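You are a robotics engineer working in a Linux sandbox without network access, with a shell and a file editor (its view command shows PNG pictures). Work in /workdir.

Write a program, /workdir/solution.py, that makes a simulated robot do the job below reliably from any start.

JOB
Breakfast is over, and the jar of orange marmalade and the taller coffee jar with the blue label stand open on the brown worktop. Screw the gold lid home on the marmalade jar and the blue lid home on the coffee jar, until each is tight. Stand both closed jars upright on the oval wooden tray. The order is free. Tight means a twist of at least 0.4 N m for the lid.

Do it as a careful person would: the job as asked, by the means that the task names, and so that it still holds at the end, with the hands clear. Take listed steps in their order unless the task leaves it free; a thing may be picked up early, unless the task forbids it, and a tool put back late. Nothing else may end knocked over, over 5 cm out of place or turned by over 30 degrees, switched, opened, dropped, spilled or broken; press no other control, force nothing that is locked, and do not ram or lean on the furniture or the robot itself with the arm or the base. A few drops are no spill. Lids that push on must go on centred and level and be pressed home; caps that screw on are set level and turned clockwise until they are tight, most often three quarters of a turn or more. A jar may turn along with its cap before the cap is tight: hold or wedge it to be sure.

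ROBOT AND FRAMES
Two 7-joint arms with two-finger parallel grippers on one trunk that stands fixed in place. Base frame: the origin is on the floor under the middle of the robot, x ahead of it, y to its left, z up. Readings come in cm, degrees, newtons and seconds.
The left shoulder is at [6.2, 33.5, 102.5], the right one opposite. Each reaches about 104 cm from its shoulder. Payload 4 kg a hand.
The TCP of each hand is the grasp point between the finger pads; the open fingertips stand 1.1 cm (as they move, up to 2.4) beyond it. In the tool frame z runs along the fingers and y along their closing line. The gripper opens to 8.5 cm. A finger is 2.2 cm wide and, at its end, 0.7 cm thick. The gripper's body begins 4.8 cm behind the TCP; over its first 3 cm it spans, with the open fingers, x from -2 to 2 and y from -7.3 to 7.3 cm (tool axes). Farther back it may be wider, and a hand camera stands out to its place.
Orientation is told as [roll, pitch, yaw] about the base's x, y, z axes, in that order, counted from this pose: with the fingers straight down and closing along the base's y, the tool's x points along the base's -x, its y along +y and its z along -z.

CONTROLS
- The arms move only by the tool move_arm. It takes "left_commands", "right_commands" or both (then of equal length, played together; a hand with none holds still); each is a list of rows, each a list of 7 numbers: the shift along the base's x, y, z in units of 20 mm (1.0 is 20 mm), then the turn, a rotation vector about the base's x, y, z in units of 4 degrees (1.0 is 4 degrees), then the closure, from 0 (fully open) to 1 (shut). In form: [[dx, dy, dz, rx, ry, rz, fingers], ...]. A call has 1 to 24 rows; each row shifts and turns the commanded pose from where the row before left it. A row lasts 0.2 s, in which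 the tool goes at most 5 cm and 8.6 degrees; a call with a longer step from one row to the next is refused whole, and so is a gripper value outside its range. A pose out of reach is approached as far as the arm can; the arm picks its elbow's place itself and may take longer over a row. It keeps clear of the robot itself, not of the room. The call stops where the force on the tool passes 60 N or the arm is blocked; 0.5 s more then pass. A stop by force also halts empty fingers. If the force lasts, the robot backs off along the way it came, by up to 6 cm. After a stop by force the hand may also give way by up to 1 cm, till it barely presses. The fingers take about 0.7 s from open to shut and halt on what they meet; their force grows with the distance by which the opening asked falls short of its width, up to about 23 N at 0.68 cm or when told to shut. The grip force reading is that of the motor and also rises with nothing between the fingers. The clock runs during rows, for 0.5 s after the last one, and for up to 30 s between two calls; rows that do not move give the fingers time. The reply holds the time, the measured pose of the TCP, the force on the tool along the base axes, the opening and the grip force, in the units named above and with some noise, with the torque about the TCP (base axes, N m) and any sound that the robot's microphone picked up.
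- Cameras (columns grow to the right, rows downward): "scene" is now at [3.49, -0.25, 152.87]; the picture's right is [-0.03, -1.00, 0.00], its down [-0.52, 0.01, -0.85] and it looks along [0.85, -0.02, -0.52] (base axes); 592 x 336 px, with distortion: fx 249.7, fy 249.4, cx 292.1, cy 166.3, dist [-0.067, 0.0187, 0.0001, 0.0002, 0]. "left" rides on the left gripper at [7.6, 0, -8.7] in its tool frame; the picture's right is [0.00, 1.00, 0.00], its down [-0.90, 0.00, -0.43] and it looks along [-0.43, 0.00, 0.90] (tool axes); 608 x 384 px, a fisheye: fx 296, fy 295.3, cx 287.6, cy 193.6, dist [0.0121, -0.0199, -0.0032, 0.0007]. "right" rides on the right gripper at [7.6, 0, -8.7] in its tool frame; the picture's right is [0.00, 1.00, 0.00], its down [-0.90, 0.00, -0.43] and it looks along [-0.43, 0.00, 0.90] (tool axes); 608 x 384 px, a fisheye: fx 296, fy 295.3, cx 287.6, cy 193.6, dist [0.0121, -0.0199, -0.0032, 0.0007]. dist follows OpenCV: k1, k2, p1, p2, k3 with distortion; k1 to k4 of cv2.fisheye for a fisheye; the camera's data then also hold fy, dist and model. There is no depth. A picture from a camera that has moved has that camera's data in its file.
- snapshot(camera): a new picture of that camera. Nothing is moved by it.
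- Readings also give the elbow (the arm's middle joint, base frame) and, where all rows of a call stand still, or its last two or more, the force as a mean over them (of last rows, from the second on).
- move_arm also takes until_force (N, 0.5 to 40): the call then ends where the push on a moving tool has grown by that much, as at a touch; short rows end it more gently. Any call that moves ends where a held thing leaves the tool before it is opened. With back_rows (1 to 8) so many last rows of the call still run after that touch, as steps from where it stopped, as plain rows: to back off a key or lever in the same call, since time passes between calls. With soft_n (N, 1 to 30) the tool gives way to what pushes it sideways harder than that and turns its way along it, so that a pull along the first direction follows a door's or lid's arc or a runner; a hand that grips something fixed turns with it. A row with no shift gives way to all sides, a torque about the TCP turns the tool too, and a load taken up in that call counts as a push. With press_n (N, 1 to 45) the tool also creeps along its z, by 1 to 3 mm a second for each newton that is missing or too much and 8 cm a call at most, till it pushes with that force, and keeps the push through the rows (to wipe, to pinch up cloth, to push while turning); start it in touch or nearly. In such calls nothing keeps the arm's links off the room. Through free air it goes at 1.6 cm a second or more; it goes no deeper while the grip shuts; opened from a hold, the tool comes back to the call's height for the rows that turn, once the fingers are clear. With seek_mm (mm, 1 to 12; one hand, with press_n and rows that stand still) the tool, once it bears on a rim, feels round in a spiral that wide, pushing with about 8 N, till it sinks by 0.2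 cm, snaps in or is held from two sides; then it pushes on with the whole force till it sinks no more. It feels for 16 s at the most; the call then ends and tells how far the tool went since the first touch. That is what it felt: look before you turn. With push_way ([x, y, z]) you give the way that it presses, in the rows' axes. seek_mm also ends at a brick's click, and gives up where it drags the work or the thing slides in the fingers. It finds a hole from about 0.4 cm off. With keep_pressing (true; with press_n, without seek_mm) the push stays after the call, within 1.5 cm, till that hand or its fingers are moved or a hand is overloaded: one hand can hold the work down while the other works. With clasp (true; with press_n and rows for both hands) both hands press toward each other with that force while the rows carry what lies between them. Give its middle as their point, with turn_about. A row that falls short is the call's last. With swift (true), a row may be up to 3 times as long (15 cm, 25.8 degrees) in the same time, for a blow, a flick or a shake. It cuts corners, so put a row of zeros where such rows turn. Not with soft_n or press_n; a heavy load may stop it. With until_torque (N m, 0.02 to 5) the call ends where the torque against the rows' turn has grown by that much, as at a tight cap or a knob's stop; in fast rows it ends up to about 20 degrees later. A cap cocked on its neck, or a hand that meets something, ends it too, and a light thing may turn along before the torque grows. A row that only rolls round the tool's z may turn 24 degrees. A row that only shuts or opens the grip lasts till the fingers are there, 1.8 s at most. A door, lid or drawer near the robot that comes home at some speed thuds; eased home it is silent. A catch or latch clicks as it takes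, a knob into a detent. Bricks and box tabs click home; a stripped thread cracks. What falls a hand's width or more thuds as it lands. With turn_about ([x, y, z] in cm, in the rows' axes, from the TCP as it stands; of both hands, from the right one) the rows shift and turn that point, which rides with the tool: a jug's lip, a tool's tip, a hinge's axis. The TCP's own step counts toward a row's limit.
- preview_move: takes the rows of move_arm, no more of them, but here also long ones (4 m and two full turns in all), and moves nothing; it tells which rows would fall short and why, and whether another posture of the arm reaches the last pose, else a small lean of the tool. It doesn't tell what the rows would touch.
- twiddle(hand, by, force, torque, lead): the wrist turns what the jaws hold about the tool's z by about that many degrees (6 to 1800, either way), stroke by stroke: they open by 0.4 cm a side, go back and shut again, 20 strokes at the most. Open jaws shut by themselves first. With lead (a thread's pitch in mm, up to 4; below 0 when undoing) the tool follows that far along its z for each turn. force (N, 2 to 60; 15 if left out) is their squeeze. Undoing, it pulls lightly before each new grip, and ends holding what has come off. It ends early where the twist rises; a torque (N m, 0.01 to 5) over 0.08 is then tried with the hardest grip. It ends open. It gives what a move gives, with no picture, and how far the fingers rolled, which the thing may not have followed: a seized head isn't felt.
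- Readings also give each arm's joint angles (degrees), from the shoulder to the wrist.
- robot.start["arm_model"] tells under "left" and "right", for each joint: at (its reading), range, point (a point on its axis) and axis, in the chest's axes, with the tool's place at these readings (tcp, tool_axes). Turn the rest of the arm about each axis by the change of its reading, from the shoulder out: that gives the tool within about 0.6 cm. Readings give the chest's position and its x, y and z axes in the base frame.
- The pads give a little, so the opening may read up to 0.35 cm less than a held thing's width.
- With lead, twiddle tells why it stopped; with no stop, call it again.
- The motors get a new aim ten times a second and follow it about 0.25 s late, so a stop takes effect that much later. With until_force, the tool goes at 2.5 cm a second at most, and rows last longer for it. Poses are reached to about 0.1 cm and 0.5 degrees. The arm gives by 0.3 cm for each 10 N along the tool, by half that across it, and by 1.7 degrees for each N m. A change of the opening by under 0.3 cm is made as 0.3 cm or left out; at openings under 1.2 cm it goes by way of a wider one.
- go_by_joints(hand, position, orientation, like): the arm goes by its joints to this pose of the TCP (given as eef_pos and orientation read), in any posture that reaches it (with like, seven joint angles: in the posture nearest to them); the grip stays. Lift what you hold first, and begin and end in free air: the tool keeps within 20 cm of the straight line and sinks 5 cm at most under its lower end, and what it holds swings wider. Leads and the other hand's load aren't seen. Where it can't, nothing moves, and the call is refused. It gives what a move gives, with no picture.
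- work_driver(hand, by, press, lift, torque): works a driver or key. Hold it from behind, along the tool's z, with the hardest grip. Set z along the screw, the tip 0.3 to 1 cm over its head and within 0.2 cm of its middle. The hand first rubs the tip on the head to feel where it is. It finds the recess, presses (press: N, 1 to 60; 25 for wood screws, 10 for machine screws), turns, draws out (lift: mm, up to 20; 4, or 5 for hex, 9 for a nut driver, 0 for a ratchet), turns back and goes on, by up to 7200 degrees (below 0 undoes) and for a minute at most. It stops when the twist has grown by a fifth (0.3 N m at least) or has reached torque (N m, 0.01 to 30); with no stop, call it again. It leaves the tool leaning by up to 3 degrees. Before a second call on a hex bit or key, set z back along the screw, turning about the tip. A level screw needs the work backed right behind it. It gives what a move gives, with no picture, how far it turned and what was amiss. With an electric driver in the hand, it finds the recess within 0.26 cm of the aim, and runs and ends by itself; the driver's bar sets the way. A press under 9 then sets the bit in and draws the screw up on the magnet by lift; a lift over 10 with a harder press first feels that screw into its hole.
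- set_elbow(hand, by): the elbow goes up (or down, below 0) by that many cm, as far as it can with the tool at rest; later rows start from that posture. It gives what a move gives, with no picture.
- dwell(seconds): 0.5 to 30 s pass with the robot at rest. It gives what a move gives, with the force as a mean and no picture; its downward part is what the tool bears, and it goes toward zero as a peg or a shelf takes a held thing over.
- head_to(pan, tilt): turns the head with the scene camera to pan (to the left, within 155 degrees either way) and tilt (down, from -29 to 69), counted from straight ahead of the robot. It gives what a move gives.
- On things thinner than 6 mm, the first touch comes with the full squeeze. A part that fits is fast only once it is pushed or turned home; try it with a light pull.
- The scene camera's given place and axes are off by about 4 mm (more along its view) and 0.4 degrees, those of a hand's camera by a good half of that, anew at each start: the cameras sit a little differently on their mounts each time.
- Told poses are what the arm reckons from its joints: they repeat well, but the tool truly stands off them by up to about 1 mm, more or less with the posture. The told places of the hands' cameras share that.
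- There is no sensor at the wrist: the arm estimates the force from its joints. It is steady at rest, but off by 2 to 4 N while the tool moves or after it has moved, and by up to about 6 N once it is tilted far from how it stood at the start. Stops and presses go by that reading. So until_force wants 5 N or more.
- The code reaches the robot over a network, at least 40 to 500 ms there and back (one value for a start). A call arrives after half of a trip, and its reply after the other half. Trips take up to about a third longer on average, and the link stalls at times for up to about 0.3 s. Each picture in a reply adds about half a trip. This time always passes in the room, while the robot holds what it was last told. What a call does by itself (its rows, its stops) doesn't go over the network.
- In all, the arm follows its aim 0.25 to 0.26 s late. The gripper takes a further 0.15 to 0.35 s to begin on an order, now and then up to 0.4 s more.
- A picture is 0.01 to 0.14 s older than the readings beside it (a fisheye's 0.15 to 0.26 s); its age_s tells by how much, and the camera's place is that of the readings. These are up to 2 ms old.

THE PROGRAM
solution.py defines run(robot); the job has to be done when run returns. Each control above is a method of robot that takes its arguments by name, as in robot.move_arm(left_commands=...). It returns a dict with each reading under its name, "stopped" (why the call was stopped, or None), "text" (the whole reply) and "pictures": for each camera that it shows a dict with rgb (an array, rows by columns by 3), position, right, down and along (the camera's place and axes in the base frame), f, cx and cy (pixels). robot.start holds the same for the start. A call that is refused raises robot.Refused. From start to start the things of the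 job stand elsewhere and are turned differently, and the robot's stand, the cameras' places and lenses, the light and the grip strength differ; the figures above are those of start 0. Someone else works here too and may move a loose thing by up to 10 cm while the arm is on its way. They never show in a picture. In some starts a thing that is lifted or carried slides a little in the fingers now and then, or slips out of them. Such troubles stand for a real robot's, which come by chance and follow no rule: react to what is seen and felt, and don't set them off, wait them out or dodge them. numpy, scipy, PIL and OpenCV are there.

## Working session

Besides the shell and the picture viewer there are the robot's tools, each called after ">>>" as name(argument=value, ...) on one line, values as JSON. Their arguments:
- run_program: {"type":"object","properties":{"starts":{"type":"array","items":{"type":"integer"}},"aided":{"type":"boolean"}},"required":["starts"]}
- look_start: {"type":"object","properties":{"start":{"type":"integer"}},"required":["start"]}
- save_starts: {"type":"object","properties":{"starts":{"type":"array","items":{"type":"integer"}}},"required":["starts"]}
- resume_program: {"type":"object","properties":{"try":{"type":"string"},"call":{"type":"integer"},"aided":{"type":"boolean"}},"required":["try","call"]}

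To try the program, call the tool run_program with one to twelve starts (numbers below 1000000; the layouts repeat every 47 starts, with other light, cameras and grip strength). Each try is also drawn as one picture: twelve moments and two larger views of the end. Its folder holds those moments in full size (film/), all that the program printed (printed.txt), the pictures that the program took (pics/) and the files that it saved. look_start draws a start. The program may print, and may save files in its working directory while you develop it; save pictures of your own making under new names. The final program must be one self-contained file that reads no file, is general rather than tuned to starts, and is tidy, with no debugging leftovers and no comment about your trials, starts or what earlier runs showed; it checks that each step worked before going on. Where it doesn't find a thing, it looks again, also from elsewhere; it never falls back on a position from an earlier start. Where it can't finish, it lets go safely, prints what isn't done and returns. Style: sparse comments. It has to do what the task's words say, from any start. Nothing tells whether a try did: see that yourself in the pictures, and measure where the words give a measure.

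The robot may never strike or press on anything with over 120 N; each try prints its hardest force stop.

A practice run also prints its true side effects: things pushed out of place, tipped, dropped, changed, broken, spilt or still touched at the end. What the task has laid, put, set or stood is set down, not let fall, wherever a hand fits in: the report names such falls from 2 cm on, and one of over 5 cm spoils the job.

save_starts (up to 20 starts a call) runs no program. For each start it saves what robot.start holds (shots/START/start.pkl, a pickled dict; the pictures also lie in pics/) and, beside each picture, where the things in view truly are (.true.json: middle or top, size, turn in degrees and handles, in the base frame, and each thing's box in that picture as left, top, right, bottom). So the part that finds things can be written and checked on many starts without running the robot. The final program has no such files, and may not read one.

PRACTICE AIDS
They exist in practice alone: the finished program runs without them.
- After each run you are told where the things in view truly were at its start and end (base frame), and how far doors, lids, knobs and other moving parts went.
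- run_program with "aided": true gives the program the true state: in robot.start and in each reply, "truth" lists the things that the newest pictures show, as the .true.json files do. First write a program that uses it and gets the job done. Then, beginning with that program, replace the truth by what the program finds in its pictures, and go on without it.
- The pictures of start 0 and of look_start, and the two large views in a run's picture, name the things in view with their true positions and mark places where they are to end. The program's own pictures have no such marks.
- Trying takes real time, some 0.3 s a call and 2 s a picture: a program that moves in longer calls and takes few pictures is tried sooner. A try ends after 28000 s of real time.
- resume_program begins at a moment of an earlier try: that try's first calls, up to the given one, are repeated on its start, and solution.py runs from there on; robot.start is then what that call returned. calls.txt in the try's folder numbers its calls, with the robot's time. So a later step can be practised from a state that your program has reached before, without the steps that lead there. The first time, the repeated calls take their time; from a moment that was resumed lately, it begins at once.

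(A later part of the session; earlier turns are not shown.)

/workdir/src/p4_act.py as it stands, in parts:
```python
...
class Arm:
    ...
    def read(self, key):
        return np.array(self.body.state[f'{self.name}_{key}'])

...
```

>>> run_program(starts=[2,1,3,8], aided=true)

```text
start 2: the program ran to its end; ended at 295 s after 186 calls; force stops 0; side effects: none; picture: runs/019_start2/film.png
truly, at the start (base frame, cm): orange marmalade jar middle [85.6, -9.8, 89.9], turned 1.0 degrees; oval wooden tray middle [77.7, 15.4, 85.6], turned 109.0 degrees; coffee jar middle [90.6, -27.8, 92.9], turned -57.0 degrees
truly, at the end (base frame, cm): orange marmalade jar middle [83.7, 17.0, 90.5], turned 36.0 degrees; oval wooden tray middle [77.7, 15.4, 85.6], turned 109.0 degrees; coffee jar middle [75.5, -20.3, 92.9], turned -50.0 degrees; lid middle [83.7, 17.0, 95.3], turned 118.0 degrees; lid middle [69.5, -8.3, 86.1], turned -4.0 degrees; salt shaker middle [68.2, 46.0, 89.2], turned -90.0 degrees; sliding worktop middle [84.7, -1.1, 83.7], slid to 0.0 (shut 0.0, open 30.5)
truly, parts that move: sliding worktop slides from 0 (shut) to 305 (open) mm: 0 at the start, 0 to 0 on the way, 0 at the end; passenger headrest slides from 0 (shut) to 60 (open) mm: -0 at the start, -0 to -0 on the way, -0 at the end; narrow seat headrest slides from 0 (shut) to 60 (open) mm: -0 at the start, -0 to -0 on the way, -0 at the end
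not arrive (it fell short).
162  268.5 L move_ar move<rest | 63.01 19.03 109.98 -22.1 77.1 F 0.0 3.5 2.5 Tz 0.08 -0.05 w 8.51 0.1 q 3 16 -2 130 23 -45 -13
163  268.5 snap scene survey
164  268.5 snap left survey
165  268.5 snap right survey
166  270.5 L move_ar move<survey | 60.01 4.96 109.96 -27.8 77.1 F -2.4 4.3 1.1 Tz 0.16 -0.16 w 8.51 0.1 q 22 18 -5 127 -0 -42 2
167  270.5 snap left survey
168  272.3 L move_ar move<survey | 62.99 19.03 109.97 -22.3 76.6 F -4.9 2.8 1.1 Tz 0.16 0.09 w 8.51 0.0 q 2 16 -3 130 24 -44 -13
169  273.7 R move_ar move<survey | 65.08 -24.07 113.98 14.1 44.9 F -1.7 -1.9 -1.1 Tz 0.08 -0.11 w 8.51 0.1 q 4 10 -2 94 -11 31 16
170  273.7 snap right survey
171  275.2 R move_ar move<survey | 54.91 -20.95 113.01 14.0 40.2 F 1.3 -1.6 -0.9 Tz 0.26 -0.17 w 8.51 0.0 q 11 0 -3 104 0 35 0
172  278.1 L move_ar move<approach<carry | 65.31 -15.38 106.82 -15.4 75.4 F -7.3 28.5 7.9 Tz 0.71 -3.49 w 8.51 0.0 q 61 39 14 92 -62 -35 35
Looking again: the left hand did not arrive (it fell short).
173  280.7 L move_ar move<rest | 62.77 16.66 110.71 -20.1 78.6 F -3.7 4.6 1.9 Tz 0.19 -0.24 w 8.51 0.0 q 20 16 9 131 12 -46 -7
Looking again: the left hand did not arrive (it fell short).
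174  281.7 L move_ar move<rest | 63.04 19.03 109.95 -22.1 77.2 F -2.4 4.2 1.5 Tz 0.23 -0.3 w 8.51 0.0 q 9 16 4 130 25 -46 -15
175  281.7 snap scene survey
176  281.7 snap left survey
177  281.7 snap right survey
178  283.6 L move_ar move<survey | 59.91 4.95 109.99 -27.9 77.2 F -3.5 4.7 3.4 Tz 0.22 -0.31 w 8.51 0.0 q 27 17 0 128 2 -42 -1
179  283.6 snap left survey
180  285.3 L move_ar move<survey | 63.04 19.04 110.01 -22.4 77.0 F -1.9 4.4 1.5 Tz 0.16 -0.21 w 8.51 0.1 q 7 16 3 130 26 -45 -16
181  286.8 R move_ar move<survey | 65.01 -24.01 114.04 14.1 44.8 F -0.1 -2.8 -1.4 Tz 0.2 -0.15 w 8.51 0.0 q 4 10 -1 94 -11 32 16
182  286.8 snap right survey
183  288.3 R move_ar move<survey | 54.91 -20.99 112.99 14.1 40.2 F -0.8 -3.0 -1.7 Tz 0.24 -0.47 w 8.51 0.0 q 11 0 -2 105 -1 35 1
184  291.5 L move_ar move<approach<carry | 65.26 -15.31 106.81 -14.8 74.9 F -7.6 27.8 6.6 Tz 0.57 -3.4 w 8.51 0.1 q 66 40 21 92 -64 -31 34
Looking again: the left hand did not arrive (it fell short).
185  294.1 L move_ar move<rest | 62.74 16.51 110.71 -20.6 79.1 F -3.3 1.4 -0.4 Tz 0.32 0.2 w 8.51 0.1 q 23 16 13 131 15 -47 -10
Looking again: the left hand did not arrive (it fell short).
186  295.0 L move_ar move<rest | 63.05 19.06 109.92 -22.2 76.9 F -3.0 1.8 2.8 Tz 0.29 0.08 w 8.51 0.0 q 11 16 7 130 26 -46 -16

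start 1: the program ran to its end; ended at 344 s after 165 calls; force stops 0; side effects: none; picture: runs/019_start1/film.png
truly, at the start (base frame, cm): orange marmalade jar middle [91.9, -9.0, 89.9], turned -147.0 degrees; oval wooden tray middle [79.0, 13.0, 85.6], turned -90.0 degrees; coffee jar middle [85.6, -26.1, 92.9], turned 21.0 degrees; lid middle [67.0, -19.0, 86.1], turned -90.0 degrees
truly, at the end (base frame, cm): orange marmalade jar middle [85.1, 10.0, 90.5], turned -148.0 degrees; oval wooden tray middle [79.0, 13.0, 85.6], turned -90.0 degrees; coffee jar middle [73.0, 13.0, 93.5], turned 36.0 degrees; lid middle [73.0, 13.0, 100.7], turned -112.0 degrees; lid middle [85.1, 10.0, 95.3], turned 92.0 degrees; salt shaker middle [79.0, 32.6, 89.2], turned -90.0 degrees; sliding worktop middle [79.7, -1.0, 83.7], slid to 0.0 (shut 0.0, open 30.5)
truly, parts that move: sliding worktop slides from 0 (shut) to 305 (open) mm: 0 at the start, 0 to 0 on the way, 0 at the end; passenger headrest slides from 0 (shut) to 60 (open) mm: -0 at the start, -0 to -0 on the way, -0 at the end; narrow seat headrest slides from 0 (shut) to 60 (open) mm: -0 at the start, -0 to -0 on the way, -0 at the end
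 -48 0
147  312.4 snap left watch<approach<carry
148  314.5 L move_ar move<approach<carry | 55.78 -0.78 93.67 -34.5 76.9 F -1.0 2.2 1.0 Tz -0.21 0.0 w 8.52 0.0 q 32 45 -2 134 1 -77 1
149  314.5 snap left aim<approach<carry
150  316.5 L move_ar move<approach<carry | 59.88 -3.57 92.63 -34.5 76.9 F -1.5 2.5 2.3 Tz -0.19 0.04 w 8.52 0.1 q 32 48 -2 125 1 -70 1
151  319.9 L move_ar move<approach<carry | 64.62 -6.92 91.22 -34.9 77.0 F -0.6 1.0 0.6 Tz -0.19 -0.02 w 8.52 0.0 q 33 52 -1 114 1 -63 0
152  321.9 L move_ar grip<seize<carry | 64.59 -6.92 91.22 -34.9 77.0 F -0.5 1.1 0.7 Tz -0.2 0.02 w 7.4 28.9 q 33 52 -1 114 1 -63 0
        * coffee jar [64.6, -6.9, 92.9] -> [64.6, -6.9, 94.0] tilt 0 yaw 19.0
        * blue lid [64.6, -6.9, 100.1] -> [64.6, -6.8, 101.2] tilt 0 yaw -129.0
153  323.4 L move_ar move<carry | 64.54 -6.89 92.25 -34.4 77.2 F -0.6 0.9 -4.3 Tz -0.2 -0.04 w 7.4 29.1 q 33 50 -1 114 0 -62 1
        * coffee jar [64.6, -6.9, 94.0] -> [73.1, 13.0, 96.7] tilt 0 yaw 37.0
        * blue lid [64.6, -6.8, 101.2] -> [73.1, 13.0, 103.9] tilt 0 yaw -111.0
154  329.0 L move_ar move<carry | 73.03 12.98 94.95 -17.2 77.0 F -1.7 0.5 -5.0 Tz -0.21 0.14 w 7.4 28.8 q 19 46 4 116 2 -59 -3
155  329.0 snap left carried<carry
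        * coffee jar [73.1, 13.0, 96.7] -> [73.1, 13.0, 93.6] tilt 0 yaw 36.0
        * blue lid [73.1, 13.0, 103.9] -> [73.2, 13.0, 100.8] tilt 0 yaw -112.0
156  333.0 L move_ar lower<carry | 73.11 12.94 91.84 -17.3 77.2 F 1.0 2.1 -1.4 Tz -0.22 -0.12 w 7.4 28.8 q 19 50 4 116 2 -64 -4 stopped in row 13 (left hand): the force on the tool changed by as much as was asked; the commanded pose now l
157  334.4 L move_ar grip<carry | 73.07 12.94 91.84 -17.3 77.0 F -0.9 1.7 1.8 Tz -0.22 -0.08 w 8.52 0.1 q 19 50 4 116 2 -63 -4
158  336.4 R go_by_j fold<rest | 55.00 -21.00 113.00 14.0 40.0 F 2.4 0.8 0.1 Tz -0.23 -0.08 w 8.52 0.0 q 36 -0 22 105 -1 36 1
159  337.3 L move_ar grip<withdraw<rest | 73.07 12.94 91.80 -17.3 76.9 F -0.9 1.6 1.8 Tz -0.24 -0.06 w 8.52 0.1 q 19 50 4 116 2 -63 -4
160  339.3 L move_ar move<withdraw<rest | 62.79 16.11 94.38 -17.3 76.9 F 0.2 1.6 1.5 Tz -0.22 -0.14 w 8.52 0.1 q 18 44 4 136 2 -77 -3
161  341.2 L move_ar move<withdraw<rest | 62.80 16.18 107.49 -17.2 77.0 F -0.7 1.8 0.2 Tz -0.17 -0.09 w 8.52 0.0 q 19 20 4 132 3 -49 -3
162  342.5 L move_ar move<rest | 63.01 19.00 109.97 -22.3 77.0 F -0.1 2.6 0.4 Tz -0.23 -0.32 w 8.52 0.0 q 1 16 -5 130 23 -44 -12
163  342.5 snap scene survey
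164  342.5 snap left survey
165  342.5 snap right survey

start 3: the program ran to its end; ended at 353 s after 166 calls; force stops 0; side effects: none; picture: runs/019_start3/film.png
truly, at the start (base frame, cm): orange marmalade jar middle [82.3, -9.1, 89.9], turned -28.0 degrees; oval wooden tray middle [73.8, 13.1, 85.6], turned -90.0 degrees; coffee jar middle [67.6, -9.9, 92.9], turned -114.0 degrees; lid middle [57.0, -19.0, 86.1], turned -90.0 degrees; lid middle [58.0, -6.0, 85.5], turned -90.0 degrees
truly, at the end (base frame, cm): orange marmalade jar middle [79.9, 13.1, 90.5], turned 50.0 degrees; oval wooden tray middle [73.8, 13.1, 85.6], turned -90.0 degrees; coffee jar middle [69.4, 10.2, 93.5], turned -97.0 degrees; lid middle [69.4, 10.2, 100.7], turned -94.0 degrees; lid middle [79.9, 13.1, 95.3], turned 72.0 degrees; salt shaker middle [69.0, 41.1, 89.2], turned -90.0 degrees; sliding worktop middle [69.7, -1.1, 83.7], slid to 0.0 (shut 0.0, open 30.5); narrow seat headrest middle [99.8, 28.3, 109.1], slid to -0.0 (shut 0.0, open 6.0); rosette sticker middle [93.9, -9.4, 112.0], turned -90.0 degrees
truly, parts that move: sliding worktop slides from 0 (shut) to 305 (open) mm: 0 at the start, 0 to 0 on the way, 0 at the end; narrow seat headrest slides from 0 (shut) to 60 (open) mm: -0 at the start, -0 to -0 on the way, -0 at the end; passenger headrest slides from 0 (shut) to 60 (open) mm: -0 at the start, -0 to -0 on the way, -0 at the end; plate drawer slides from 0 (shut) to 300 (open) mm: 0 at the start, 0 to 0 on the way, 0 at the end
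148  320.9 snap left watch<approach<carry
149  323.3 L move_ar move<approach<carry | 52.92 -0.47 93.69 -36.1 76.9 F -0.6 2.2 2.9 Tz -0.19 -0.14 w 8.52 0.0 q 37 45 3 139 2 -82 -2
150  323.3 snap left aim<approach<carry
151  325.4 L move_ar move<approach<carry | 56.97 -3.33 92.54 -36.1 77.2 F -1.5 2.0 3.8 Tz -0.05 -0.14 w 8.52 0.0 q 37 48 3 130 2 -75 -2
152  328.9 L move_ar move<approach<carry | 61.52 -6.83 91.25 -36.0 77.0 F -1.5 2.0 3.8 Tz -0.05 -0.07 w 8.52 0.0 q 37 51 2 119 1 -67 -2
153  330.8 L move_ar grip<seize<carry | 61.51 -6.85 91.24 -35.7 76.9 F -0.3 -0.5 3.0 Tz -0.07 -0.16 w 7.29 38.1 q 37 51 2 119 0 -67 -2
        * coffee jar [61.6, -6.9, 93.0] -> [61.7, -6.8, 94.0] tilt 1 yaw -114.0
        * blue lid [61.6, -7.0, 100.2] -> [61.7, -7.0, 101.2] tilt 1 yaw -110.0
154  332.2 L move_ar move<carry | 61.68 -6.78 92.29 -36.2 76.9 F 0.5 1.3 -2.7 Tz -0.07 -0.21 w 7.29 38.6 q 37 49 3 119 1 -65 -2
        * coffee jar [61.7, -6.8, 94.0] -> [69.3, 10.1, 96.7] tilt 0 yaw -98.0
        * blue lid [61.7, -7.0, 101.2] -> [69.3, 10.0, 103.9] tilt 0 yaw -94.0
155  337.5 L move_ar move<carry | 69.29 10.10 94.97 -20.1 77.1 F -1.3 0.9 -4.0 Tz 0.06 0.05 w 7.29 38.2 q 25 45 8 122 2 -63 -7
156  337.5 snap left carried<carry
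        * coffee jar [69.4, 10.1, 96.7] -> [69.4, 10.1, 93.6] tilt 1 yaw -98.0
        * blue lid [69.3, 10.0, 103.9] -> [69.3, 10.0, 100.8] tilt 1 yaw -94.0
157  341.7 L move_ar lower<carry | 69.37 10.06 91.85 -20.2 77.4 F -0.1 3.2 -1.8 Tz -0.01 -0.3 w 7.29 38.2 q 25 50 8 121 2 -68 -6 stopped in row 13 (left hand): the force on the tool changed by as much as was asked; the commanded pose now l
158  343.1 L move_ar grip<carry | 69.37 10.05 91.88 -20.3 77.4 F -1.3 1.4 1.8 Tz -0.02 -0.04 w 8.52 0.2 q 25 50 8 121 2 -68 -6
159  345.2 R go_by_j fold<rest | 55.01 -21.01 112.99 13.8 40.0 F -0.9 -0.4 1.5 Tz 0.0 -0.06 w 8.49 0.1 q 38 -0 25 105 -0 36 1
160  346.3 L move_ar grip<withdraw<rest | 69.37 10.05 91.85 -20.2 77.4 F -1.4 1.5 2.0 Tz 0.0 -0.05 w 8.52 0.1 q 25 50 8 121 2 -68 -6
161  348.4 L move_ar move<withdraw<rest | 59.29 13.76 94.28 -20.2 77.4 F -0.9 1.5 3.3 Tz -0.1 -0.22 w 8.52 0.1 q 25 45 7 141 2 -83 -5
162  350.2 L move_ar move<withdraw<rest | 59.27 13.78 107.53 -20.2 77.4 F 1.9 1.1 3.8 Tz -0.16 -0.24 w 8.52 0.1 q 25 18 8 137 3 -52 -4
163  351.6 L move_ar move<rest | 63.02 18.99 110.00 -22.3 76.7 F 0.8 1.6 2.6 Tz -0.03 -0.26 w 8.52 0.1 q 11 16 8 130 27 -45 -17
164  351.6 snap scene survey
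165  351.6 snap left survey
166  351.6 snap right survey

start 8: the program ran to its end; ended at 354 s after 163 calls; force stops 0; side effects: none; picture: runs/019_start8/film.png
truly, at the start (base frame, cm): orange marmalade jar middle [79.0, -11.5, 89.9], turned 92.0 degrees; oval wooden tray middle [79.9, 15.7, 85.6], turned 76.0 degrees; coffee jar middle [94.9, -24.5, 92.9], turned -30.0 degrees
truly, at the end (base frame, cm): orange marmalade jar middle [82.9, 14.2, 90.5], turned 111.0 degrees; oval wooden tray middle [79.9, 15.7, 85.6], turned 76.0 degrees; coffee jar middle [72.6, 15.6, 93.5], turned 0.0 degrees; lid middle [72.6, 15.6, 100.7], turned -102.0 degrees; lid middle [82.9, 14.2, 95.3], turned 166.0 degrees; sliding worktop middle [79.7, -1.1, 83.7], slid to 0.0 (shut 0.0, open 30.5)
truly, parts that move: sliding worktop slides from 0 (shut) to 305 (open) mm: 0 at the start, 0 to 0 on the way, 0 at the end; passenger headrest slides from 0 (shut) to 60 (open) mm: -0 at the start, -0 to -0 on the way, -0 at the end; narrow seat headrest slides from 0 (shut) to 60 (open) mm: -0 at the start, -0 to -0 on the way, -0 at the end
-1 -48 5
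145  321.4 snap left watch<approach<carry
146  323.9 L move_ar move<approach<carry | 55.69 -0.69 93.72 -34.8 77.2 F 1.2 -3.7 1.4 Tz 0.25 0.35 w 8.49 0.0 q 28 46 -8 135 1 -77 5
147  323.9 snap left aim<approach<carry
148  326.0 L move_ar move<approach<carry | 59.87 -3.50 92.56 -34.2 76.9 F 1.8 -1.6 1.8 Tz 0.25 -0.03 w 8.49 0.1 q 28 48 -8 125 -0 -70 6
149  329.5 L move_ar move<approach<carry | 64.54 -6.78 91.11 -34.7 77.0 F 0.2 -2.3 2.3 Tz 0.25 0.21 w 8.49 0.0 q 29 52 -7 114 0 -63 6
150  331.5 L move_ar grip<seize<carry | 64.55 -6.77 91.18 -34.7 77.0 F 1.2 -1.2 1.8 Tz 0.26 -0.01 w 7.32 25.5 q 29 52 -7 114 0 -63 6
        * coffee jar [64.6, -6.8, 93.0] -> [64.8, -6.8, 94.2] tilt 1 yaw -20.0
        * blue lid [64.6, -6.8, 100.2] -> [64.8, -6.7, 101.4] tilt 1 yaw -123.0
151  333.1 L move_ar move<carry | 64.66 -6.75 92.39 -34.8 76.8 F 0.6 -3.2 -4.6 Tz 0.26 0.23 w 7.32 25.7 q 28 50 -8 114 1 -61 6
        * coffee jar [64.8, -6.8, 94.2] -> [72.5, 15.7, 96.6] tilt 0 yaw 0.0
        * blue lid [64.8, -6.7, 101.4] -> [72.5, 15.7, 103.8] tilt 0 yaw -102.0
152  338.8 L move_ar move<carry | 72.43 15.66 94.84 -14.7 77.2 F 2.4 -0.6 -3.4 Tz 0.28 0.05 w 7.32 26.0 q 13 46 -2 119 0 -62 1
153  339.8 L move_ar move<carry | 72.45 15.65 94.82 -14.6 77.2 F 2.3 -0.7 -3.4 Tz 0.27 0.06 w 7.32 25.8 q 13 46 -2 119 0 -62 1
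154  339.8 snap left carried<carry
        * coffee jar [72.5, 15.7, 96.6] -> [72.6, 15.6, 93.6] tilt 0 yaw 0.0
        * blue lid [72.5, 15.7, 103.8] -> [72.6, 15.6, 100.8] tilt 0 yaw -102.0
155  344.2 L move_ar lower<carry | 72.52 15.64 91.75 -14.7 77.3 F 1.8 -0.6 -0.5 Tz 0.21 -0.01 w 7.32 26.3 q 13 50 -1 118 0 -66 1 stopped in row 12 (left hand): the force on the tool changed by as much as was asked; the commanded pose now l
156  345.6 L move_ar grip<carry | 72.40 15.63 91.79 -14.7 77.3 F 2.8 -0.5 1.9 Tz 0.21 -0.1 w 8.53 0.0 q 13 50 -1 118 0 -66 1
157  346.7 L move_ar grip<withdraw<rest | 72.40 15.63 91.77 -14.7 77.3 F 2.7 -0.5 1.9 Tz 0.22 -0.11 w 8.53 0.1 q 13 50 -1 118 0 -66 1
158  348.8 L move_ar move<withdraw<rest | 62.04 18.36 94.17 -14.7 77.3 F 3.3 -0.3 0.5 Tz 0.16 -0.15 w 8.53 0.1 q 13 45 -2 139 0 -81 1
159  350.8 L move_ar move<withdraw<rest | 62.07 18.33 107.49 -14.7 77.3 F 1.5 -0.3 -0.8 Tz 0.16 -0.2 w 8.53 0.1 q 12 19 -3 134 -0 -50 1
160  352.2 L move_ar move<rest | 62.98 19.02 109.96 -22.0 77.0 F 0.6 -1.4 0.6 Tz 0.31 0.02 w 8.53 0.1 q -2 16 -9 130 22 -44 -10
161  352.2 snap scene survey
162  352.2 snap left survey
163  352.2 snap right survey
```

```bash
cd /workdir; cat > dev/ev.py <<'E'
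import sys,re
for d in sys.argv[1:]:
    L=open(d+'/printed.txt').read().split('\n'); print('==',d)
    for i,l in enumerate(L):
        m=re.search(r' w ([\d.]+) ([\d.]+) ',l)
        if l.startswith('Looking') or 'Traceback' in l or 'leaves' in l or 'left the' in l: print(L[i-1][:200]); print('   ',l[:250])
        elif m and 1<float(m[1])<7.45 and float(m[2])<12 and 'twiddle' not in l: print('LOOSE',l[:200])
        elif l.strip().startswith('*'):
            n=next((x for x in L[i+1:] if not x.strip().startswith('*')),'')
            t=int(re.search(r'tilt (\d+)',l)[1])
            if t>2 or not any(k in n for k in('carry','close','start_thread')) or 'approach' in n: print('MOVED',l.strip(),'|',n[:90])
E
python dev/ev.py runs/019_start*; grep -E "start_thread|tighten" runs/019_start[138]/printed.txt | grep -v snap | cut -d: -f2- | cut -c1-215
```

```text
== runs/019_start1
 92  202.4 L move_ar grip<carry<close | 64.59 -6.98 91.27 -34.4 77.2 F -0.3 1.9 1.0 Tz -0.09 -0.07 w 8.52 0.1 q 33 52 -1 114 0 -63 1
    Looking again: the left hand did not arrive (it fell short).
== runs/019_start2
MOVED * marmalade jar [85.7, -9.8, 91.0] -> [69.4, -17.8, 90.8] tilt 4 yaw 15.0 |  60   94.5 L move_ar move<carry<close | 69.14 -17.74 91.73 -15.3 72.0 F -1.8 5.4 -3.7 Tz 0
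MOVED * marmalade jar [69.4, -17.8, 90.8] -> [69.5, -17.8, 90.1] tilt 4 yaw 15.0 |  62   96.2 L move_ar lower<carry<close | 69.20 -17.77 91.09 -15.4 72.1 F -2.1 3.9 1.1 Tz 0
160  264.8 L move_ar move<approach<carry | 65.19 -15.61 106.90 -16.3 75.5 F -7.3 28.1 9.0 Tz 0.62 -3.22 w 8.51 0.0 q 56 39 6 92 -60 -38 38
    Looking again: the left hand did not arrive (it fell short).
161  267.5 L move_ar move<rest | 62.91 16.94 110.58 -19.4 78.6 F -3.7 2.3 0.9 Tz 0.16 0.03 w 8.51 0.1 q 15 16 3 131 10 -46 -4
    Looking again: the left hand did not arrive (it fell short).
172  278.1 L move_ar move<approach<carry | 65.31 -15.38 106.82 -15.4 75.4 F -7.3 28.5 7.9 Tz 0.71 -3.49 w 8.51 0.0 q 61 39 14 92 -62 -35 35
    Looking again: the left hand did not arrive (it fell short).
173  280.7 L move_ar move<rest | 62.77 16.66 110.71 -20.1 78.6 F -3.7 4.6 1.9 Tz 0.19 -0.24 w 8.51 0.0 q 20 16 9 131 12 -46 -7
    Looking again: the left hand did not arrive (it fell short).
184  291.5 L move_ar move<approach<carry | 65.26 -15.31 106.81 -14.8 74.9 F -7.6 27.8 6.6 Tz 0.57 -3.4 w 8.51 0.1 q 66 40 21 92 -64 -31 34
    Looking again: the left hand did not arrive (it fell short).
185  294.1 L move_ar move<rest | 62.74 16.51 110.71 -20.6 79.1 F -3.3 1.4 -0.4 Tz 0.32 0.2 w 8.51 0.1 q 23 16 13 131 15 -47 -10
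    Looking again: the left hand did not arrive (it fell short).
== runs/019_start3
== runs/019_start8
 37   76.6 R move_ar move<start_thread<close | 61.48 -33.69 107.56 66.2 0.1 F 0.1 0.8 0.1 Tz -0.15 0.04 w 6.04 28.6 q -5 35 -8 52 5 92 64
 39   81.6 R move_ar move<start_thread<close | 64.28 -26.79 98.26 156.7 0.1 F 0.2 0.7 0.9 Tz -0.09 0.09 w 6.04 28.3 q -5 44 -26 57 18 83 140
 40   82.8 R move_ar move<start_thread<close | 64.40 -26.79 98.27 156.7 0.1 F 0.7 0.9 0.7 Tz -0.01 0.12 w 6.04 28.3 q -5 44 -26 57 18 83 140
 41   84.9 R move_ar lower<start_thread<close | 64.45 -26.83 97.36 156.7 -0.2 F 1.1 0.4 0.0 Tz -0.02 0.17 w 6.04 28.6 q -6 44 -26 59 18 80 140 stopped in row 7 (right hand): the force on the tool changed by as much 
 42   91.4 R move_ar start_thread<close | 64.39 -26.77 96.47 -63.1 -0.1 F -1.5 0.9 5.6 Tz -0.06 -0.09 w 6.04 28.5 q 16 42 22 62 -15 79 -59
 43  105.8 R twiddle tighten<close | 64.47 -26.76 96.45 -163.0 -0.2 F 1.2 0.5 0.6 Tz -0.09 0.05 w 7.44 0.0 q 25 46 44 62 -30 83 -151 fingers rolled: 72.0 strokes: 3 stopped: the twist at the wrist rose to the torque
 44  107.9 R move_ar grip<tighten<close | 64.43 -26.80 96.48 -163.0 -0.3 F 3.2 -0.4 0.2 Tz -0.2 0.04 w 6.04 28.5 q 25 46 44 62 -30 82 -151
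 45  109.7 R move_ar tighten<close | 64.39 -26.77 96.47 -167.2 -0.2 F 2.8 -0.8 1.1 Tz 0.32 -0.24 w 6.04 28.6 q 26 46 44 62 -30 83 -155
 46  111.2 R move_ar grip<tighten<close | 64.37 -26.81 96.46 -167.9 -0.2 F 0.2 1.1 0.5 Tz -0.04 0.01 w 8.52 0.1 q 26 46 44 62 -30 83 -155
124  255.8 R move_ar move<start_thread<close | 64.07 -14.36 107.55 84.4 -0.0 F 1.1 -0.1 1.2 Tz -0.1 -0.07 w 6.48 28.8 q 20 46 9 32 -7 102 69
126  260.1 R move_ar move<start_thread<close | 64.60 -7.02 104.63 174.5 0.0 F 0.8 0.0 -0.2 Tz -0.09 0.05 w 6.48 28.9 q 23 54 -5 22 4 105 150
127  261.3 R move_ar move<start_thread<close | 64.69 -6.97 104.58 174.5 -0.0 F 0.9 0.2 0.7 Tz -0.11 0.03 w 6.48 28.5 q 23 53 -5 22 4 104 150
128  264.3 R move_ar lower<start_thread<close | 64.66 -6.95 101.72 174.5 -0.1 F 0.5 2.1 3.0 Tz -0.09 -0.02 w 6.48 28.5 q 22 52 -5 31 4 97 149
129  270.8 R move_ar start_thread<close | 64.72 -6.97 101.52 -45.3 0.3 F 1.8 1.6 4.5 Tz -0.06 -0.12 w 6.48 28.7 q 30 52 26 32 -20 98 -62
130  285.4 R twiddle tighten<close | 64.68 -6.95 101.52 -38.8 -0.1 F 1.1 0.7 1.4 Tz -0.15 -0.07 w 7.96 0.1 q 30 52 22 32 -18 98 -57 fingers rolled: 40.0 strokes: 2 stopped: the twist at the wrist rose to the torque 
131  287.3 R move_ar grip<tighten<close | 64.69 -6.92 101.54 -38.8 -0.1 F 1.4 1.2 1.2 Tz -0.18 -0.11 w 6.55 28.6 q 30 52 22 32 -18 98 -57
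132  289.1 R move_ar tighten<close | 64.67 -6.92 101.54 -42.5 -0.3 F -1.5 2.2 0.4 Tz 0.73 -0.92 w 6.55 28.8 q 30 52 23 32 -18 98 -60
133  290.6 R move_ar grip<tighten<close | 64.68 -6.99 101.56 -43.9 -0.2 F 1.1 0.2 1.4 Tz -0.1 -0.2 w 8.52 0.0 q 30 52 23 31 -18 99 -62
 59  122.0 R move_ar move<start_thread<close | 53.61 -17.04 107.52 86.9 0.2 F 0.3 2.2 -1.0 Tz -0.06 -0.36 w 6.09 38.6 q 25 26 11 67 -5 87 72
 61  127.1 R move_ar move<start_thread<close | 54.16 -9.51 98.25 176.3 -0.1 F -0.6 1.5 -0.4 Tz 0.02 0.11 w 6.09 38.4 q 21 34 -9 72 6 75 146
 62  128.4 R move_ar move<start_thread<close | 54.11 -9.48 98.27 176.8 -0.1 F -0.3 2.7 -1.2 Tz -0.02 -0.06 w 6.09 38.6 q 21 34 -10 72 6 75 147
 63  130.8 R move_ar lower<start_thread<close | 54.11 -9.50 96.62 176.8 -0.1 F -0.2 1.5 1.4 Tz -0.1 -0.11 w 6.09 38.5 q 20 35 -10 74 6 72 147 stopped in row 7 (right hand): the force on the tool changed by as much a
 64  137.9 R move_ar start_thread<close | 54.09 -9.42 96.35 -43.0 -0.1 F 0.5 1.1 6.1 Tz 0.17 -0.2 w 6.09 38.3 q 47 37 38 76 -23 75 -52
 65  152.2 R twiddle tighten<close | 54.11 -9.53 96.39 -35.1 -0.2 F 0.0 1.2 -0.9 Tz -0.03 -0.01 w 7.53 0.0 q 44 36 33 76 -20 74 -46 fingers rolled: 40.0 strokes: 2 stopped: the twist at the wrist rose to the torque 
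 66  154.3 R move_ar grip<tighten<close | 54.10 -9.53 96.41 -35.1 -0.2 F 0.3 1.1 -1.1 Tz -0.03 -0.02 w 6.12 38.4 q 44 36 33 76 -20 74 -46
 67  156.2 R move_ar tighten<close | 54.07 -9.48 96.41 -38.2 -0.3 F -1.5 0.5 0.2 Tz 1.01 -1.14 w 6.12 38.9 q 44 36 34 75 -20 74 -48
 68  157.8 R move_ar grip<tighten<close | 54.11 -9.51 96.41 -39.9 -0.1 F -0.3 2.7 -0.2 Tz -0.14 -0.18 w 8.52 0.1 q 45 37 34 75 -20 74 -50
125  263.7 R move_ar move<start_thread<close | 60.91 -14.43 107.51 85.9 -0.2 F 0.1 0.5 -1.3 Tz -0.07 -0.09 w 6.57 38.6 q 20 39 4 44 -2 96 68
127  268.2 R move_ar move<start_thread<close | 61.61 -6.74 104.66 175.6 -0.1 F -0.1 -0.4 0.3 Tz -0.16 0.01 w 6.57 38.8 q 22 47 -10 36 8 97 147
128  269.5 R move_ar move<start_thread<close | 61.61 -6.75 104.51 175.6 -0.0 F -1.2 1.6 -0.6 Tz -0.1 0.02 w 6.57 38.5 q 22 47 -11 37 8 97 147
129  272.6 R move_ar lower<start_thread<close | 61.62 -6.84 101.82 175.6 0.1 F -1.9 1.3 2.6 Tz 0.03 0.04 w 6.57 38.7 q 21 46 -11 43 8 92 147
130  279.4 R move_ar start_thread<close | 61.55 -6.86 101.60 -44.2 0.4 F -0.2 0.4 5.4 Tz 0.03 -0.48 w 6.57 38.6 q 35 47 28 44 -19 93 -60
131  294.4 R twiddle tighten<close | 61.43 -6.76 101.64 -36.6 0.3 F -2.0 1.8 -0.5 Tz 0.08 -0.02 w 8.07 0.1 q 34 46 24 44 -17 93 -54 fingers rolled: 40.0 strokes: 2 stopped: the twist at the wrist rose to the torque 
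132  296.6 R move_ar grip<tighten<close | 61.42 -6.78 101.65 -36.6 0.2 F -1.8 2.0 -0.5 Tz 0.1 0.02 w 6.48 38.7 q 34 46 24 44 -17 93 -54
133  298.6 R move_ar tighten<close | 61.37 -6.75 101.64 -39.3 0.3 F -1.3 -0.4 -1.3 Tz 1.36 -1.51 w 6.48 38.8 q 34 46 25 44 -17 93 -56
134  300.0 R move_ar grip<tighten<close | 61.46 -6.73 101.64 -41.8 0.4 F -1.3 2.6 -1.4 Tz -0.1 0.14 w 8.49 0.0 q 34 46 25 45 -18 92 -58
 36   76.1 R move_ar move<start_thread<close | 61.08 -33.69 107.54 66.4 0.0 F -1.3 0.6 0.1 Tz 0.14 -0.07 w 6.11 25.5 q -1 34 -0 54 0 92 67
 38   81.3 R move_ar move<start_thread<close | 64.06 -26.62 98.35 156.8 0.1 F -0.5 -0.6 -0.3 Tz 0.15 -0.09 w 6.11 25.9 q -2 42 -20 58 13 82 143
 39   82.6 R move_ar move<start_thread<close | 64.07 -26.62 98.24 156.8 0.1 F -0.7 -0.7 -0.3 Tz 0.22 -0.09 w 6.11 25.6 q -2 42 -20 58 13 82 143
 40   85.1 R move_ar lower<start_thread<close | 64.07 -26.68 96.70 156.8 -0.2 F -0.2 -0.7 1.1 Tz 0.2 -0.18 w 6.11 25.3 q -3 42 -20 61 13 78 142 stopped in row 7 (right hand): the force on the tool changed by as much
 41   91.7 R move_ar start_thread<close | 64.14 -26.76 96.47 -63.2 -0.1 F -0.2 -0.8 6.4 Tz 0.22 -0.21 w 6.11 25.4 q 19 43 28 62 -19 80 -57
 42  106.6 R twiddle tighten<close | 64.16 -26.75 96.44 -62.5 -0.3 F 0.0 -0.2 -0.3 Tz 0.07 -0.12 w 7.6 0.0 q 18 42 26 62 -18 79 -57 fingers rolled: 41.0 strokes: 2 stopped: the twist at the wrist rose to the torque 
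 43  108.8 R move_ar grip<tighten<close | 64.16 -26.75 96.45 -62.5 -0.3 F -0.1 -0.1 -0.3 Tz 0.04 -0.1 w 6.08 25.0 q 18 42 26 62 -18 79 -57
 44  110.6 R move_ar tighten<close | 64.13 -26.79 96.45 -66.4 -0.3 F -1.0 -0.9 0.3 Tz 0.92 -0.99 w 6.08 25.6 q 18 42 27 62 -19 80 -61
 45  112.1 R move_ar grip<tighten<close | 64.12 -26.79 96.44 -67.4 -0.3 F -0.5 0.5 -0.2 Tz 0.13 0.08 w 8.49 0.0 q 19 42 27 62 -19 80 -62
123  264.6 R move_ar move<start_thread<close | 64.04 -14.18 107.47 84.2 0.1 F -0.2 -0.8 -0.4 Tz 0.18 -0.16 w 6.48 25.5 q 14 47 -13 31 9 103 63
125  269.2 R move_ar move<start_thread<close | 64.68 -6.75 104.61 174.7 0.0 F -0.4 0.1 -0.1 Tz 0.14 -0.02 w 6.48 25.7 q 20 55 -23 21 20 106 146
126  270.5 R move_ar move<start_thread<close | 64.80 -6.76 104.58 174.6 0.0 F -0.7 0.3 -0.6 Tz 0.2 -0.04 w 6.48 25.2 q 20 55 -23 20 20 106 146
127  273.6 R move_ar lower<start_thread<close | 64.73 -6.84 101.78 174.7 -0.0 F -2.1 -1.4 2.5 Tz 0.28 0.09 w 6.48 26.3 q 19 54 -24 29 19 99 145
128  280.2 R move_ar start_thread<close | 64.67 -6.83 101.55 -45.2 0.1 F -2.3 0.1 5.7 Tz 0.21 -0.14 w 6.45 25.4 q 26 51 9 32 -7 97 -67
129  294.7 R twiddle tighten<close | 64.62 -6.83 101.51 -39.1 0.0 F -1.4 0.1 -0.8 Tz 0.22 0.11 w 8.03 0.1 q 26 51 8 32 -6 97 -61 fingers rolled: 41.0 strokes: 2 stopped: the twist at the wrist rose to the torque ask
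130  297.7 R move_ar grip<tighten<close | 64.70 -6.80 101.41 -39.2 0.0 F -1.2 0.0 -0.8 Tz 0.24 0.0 w 6.51 25.6 q 26 52 8 32 -6 97 -61
131  299.6 R move_ar tighten<close | 64.65 -6.80 101.43 -42.4 -0.1 F -1.4 0.2 -0.4 Tz 0.97 -0.67 w 6.51 24.5 q 26 52 9 31 -7 97 -64
132  301.9 R move_ar grip<tighten<close | 64.68 -6.82 101.42 -43.9 -0.1 F -0.3 -0.2 0.3 Tz 0.22 -0.03 w 8.53 0.1 q 26 52 9 31 -7 97 -66
```

```bash
cd /workdir; grep -A3 -B14 "^Looking" runs/019_start1/printed.txt | cut -c1-230; echo; sed -n 1,200p runs/019_start2/printed.txt | grep -A12 -E "^ 58 " | cut -c1-200; grep -E "fold" runs/019_start1/printed.txt | cut -c1-200
```

```text
 82  178.9 snap left watch<approach<carry
 83  181.1 L move_ar move<approach<carry | 77.01 -19.65 93.68 -36.8 77.0 F -1.6 1.3 1.7 Tz -0.12 0.13 w 8.52 0.2 q 36 60 -1 76 0 -33 1
 84  181.1 snap left aim<approach<carry
 85  183.1 L move_ar move<approach<carry | 80.88 -22.63 92.49 -36.8 77.0 F -2.3 2.6 1.2 Tz -0.17 0.03 w 8.52 0.2 q 36 67 -1 62 0 -26 1
 86  186.4 L move_ar move<approach<carry | 85.60 -26.06 91.18 -37.3 77.1 F -0.4 2.2 0.9 Tz -0.13 -0.17 w 8.52 0.2 q 36 77 -2 40 3 -14 -0
 87  188.4 L move_ar grip<seize<carry | 85.60 -26.11 91.20 -37.3 77.1 F -1.2 -0.3 0.9 Tz -0.15 0.0 w 7.44 29.6 q 35 77 -2 40 3 -14 -0
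 88  189.9 L move_ar move<carry<close | 85.60 -26.01 91.21 -36.8 76.6 F -0.2 2.4 -1.2 Tz -0.17 -0.03 w 7.44 28.9 q 36 76 -1 40 1 -13 -0
        * coffee jar [85.6, -26.0, 93.0] -> [68.6, -8.2, 95.4] tilt 1 yaw 25.0
 89  195.7 L move_ar move<carry<close | 68.62 -8.27 93.61 -33.5 77.3 F -0.5 0.5 -4.2 Tz -0.08 0.06 w 7.44 28.8 q 33 50 -1 106 0 -54 0
        * coffee jar [68.6, -8.2, 95.4] -> [64.6, -6.8, 95.4] tilt 1 yaw 25.0
 90  197.4 L move_ar move<carry<close | 64.57 -6.90 93.62 -34.4 77.5 F -0.7 1.7 -2.4 Tz -0.08 -0.04 w 7.44 29.0 q 33 48 -1 115 0 -61 1
        * coffee jar [64.6, -6.8, 95.4] -> [64.6, -6.9, 93.0] tilt 1 yaw 25.0
 91  200.2 L move_ar lower<carry<close | 64.58 -6.97 91.25 -34.4 77.3 F -2.1 2.5 3.7 Tz -0.07 0.01 w 7.44 28.4 q 33 52 -1 114 0 -63 1
 92  202.4 L move_ar grip<carry<close | 64.59 -6.98 91.27 -34.4 77.2 F -0.3 1.9 1.0 Tz -0.09 -0.07 w 8.52 0.1 q 33 52 -1 114 0 -63 1
Looking again: the left hand did not arrive (it fell short).
 93  204.5 R go_by_j fold<rest | 55.02 -20.99 113.00 14.0 39.8 F 1.9 -0.2 1.4 Tz -0.08 -0.08 w 8.52 0.1 q 39 -0 26 105 -0 36 1
 94  205.5 L move_ar grip<withdraw<rest | 64.59 -6.98 91.25 -34.4 77.2 F -0.3 1.8 1.0 Tz -0.11 -0.07 w 8.52 0.1 q 33 52 -1 114 0 -63 1
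 95  207.4 L move_ar move<withdraw<rest | 55.68 -0.82 93.20 -34.5 77.3 F -0.4 2.1 2.3 Tz -0.11 -0.06 w 8.52 0.1 q 32 47 -2 135 1 -78 1

 58   88.2 L move_ar grip<seize<carry | 85.55 -9.79 90.57 -28.7 71.8 F -3.4 8.2 2.4 Tz 0.21 -0.65 w 7.15 30.9 q 27 63 -2 69 0 -24 2
        * marmalade jar [85.6, -9.8, 90.0] -> [85.7, -9.8, 91.0] tilt 0 yaw 1.0
 59   89.5 L move_ar move<carry<close | 85.63 -9.81 91.60 -28.6 72.0 F -1.9 4.0 -3.6 Tz 0.2 -0.25 w 7.15 31.0 q 27 63 -2 69 0 -23 2
        * marmalade jar [85.7, -9.8, 91.0] -> [69.4, -17.8, 90.8] tilt 4 yaw 15.0
 60   94.5 L move_ar move<carry<close | 69.14 -17.74 91.73 -15.3 72.0 F -1.8 5.4 -3.7 Tz 0.16 -0.38 w 7.15 30.8 q 63 58 21 84 -56 -32 20
 61   94.5 snap left carried<carry<close
        * marmalade jar [69.4, -17.8, 90.8] -> [69.5, -17.8, 90.1] tilt 4 yaw 15.0
 62   96.2 L move_ar lower<carry<close | 69.20 -17.77 91.09 -15.4 72.1 F -2.1 3.9 1.1 Tz 0.23 -0.29 w 7.15 30.7 q 63 59 21 84 -55 -32 19 stopped in row 5 (left hand): the force on the tool changed by 
        * marmalade jar [69.5, -17.8, 90.1] -> [69.1, -17.7, 89.9] tilt 0 yaw 15.0
 63   97.4 L move_ar grip<carry<close | 69.13 -17.77 91.10 -15.4 72.1 F -3.3 4.2 2.6 Tz 0.23 -0.27 w 8.51 0.2 q 63 59 21 84 -55 -32 19
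 64   99.3 L move_ar move<close | 69.16 -17.78 90.82 -15.3 88.9 F -2.3 5.9 0.4 Tz 0.24 -0.56 w 8.51 0.1 q 64 69 22 84 -48 -55 6
 65  101.1 L move_ar grip<seize<close | 69.16 -17.77 90.83 -15.3 88.9 F -2.6 5.5 1.2 Tz 0.25 -0.45 w 7.15 30.9 q 64 69 22 84 -48 -55 6
 66  103.9 R move_ar move<approach<close | 63.82 -8.80 107.47 68.4 -0.1 F -1.0 -0.3 0.4 Tz 0.07 -0.39 w 8.51 0.1 q 22 51 -5 22 4 107 45
  1    8.7 L go_by_j fold | 63.00 19.03 109.95 -22.1 76.9 F -0.7 1.5 0.6 Tz -0.02 -0.03 w 8.52 0.0 q 0 16 -6 130 23 -44 -12
  2   18.0 R go_by_j fold | 54.99 -20.99 113.01 14.3 40.0 F 1.1 0.1 -0.1 Tz 0.03 0.0 w 8.52 0.0 q 6 0 -7 104 -1 36 1
 52  124.5 R go_by_j fold<rest | 55.00 -20.94 112.99 14.2 40.3 F 0.7 0.3 0.0 Tz -0.21 0.04 w 8.52 0.1 q 40 -1 26 105 -0 35 1
 73  167.5 R go_by_j fold<rest | 55.02 -20.99 113.00 14.0 39.8 F 0.4 -0.3 0.1 Tz -0.08 -0.01 w 8.52 0.1 q 40 -0 26 105 -0 36 1
 93  204.5 R go_by_j fold<rest | 55.02 -20.99 113.00 14.0 39.8 F 1.9 -0.2 1.4 Tz -0.08 -0.08 w 8.52 0.1 q 39 -0 26 105 -0 36 1
138  299.7 R go_by_j fold<rest | 55.00 -20.97 113.00 14.0 40.0 F 1.2 -0.1 0.3 Tz -0.16 -0.19 w 8.52 0.0 q 36 -0 22 105 -1 36 1
158  336.4 R go_by_j fold<rest | 55.00 -21.00 113.00 14.0 40.0 F 2.4 0.8 0.1 Tz -0.23 -0.08 w 8.52 0.0 q 36 -0 22 105 -1 36 1
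```

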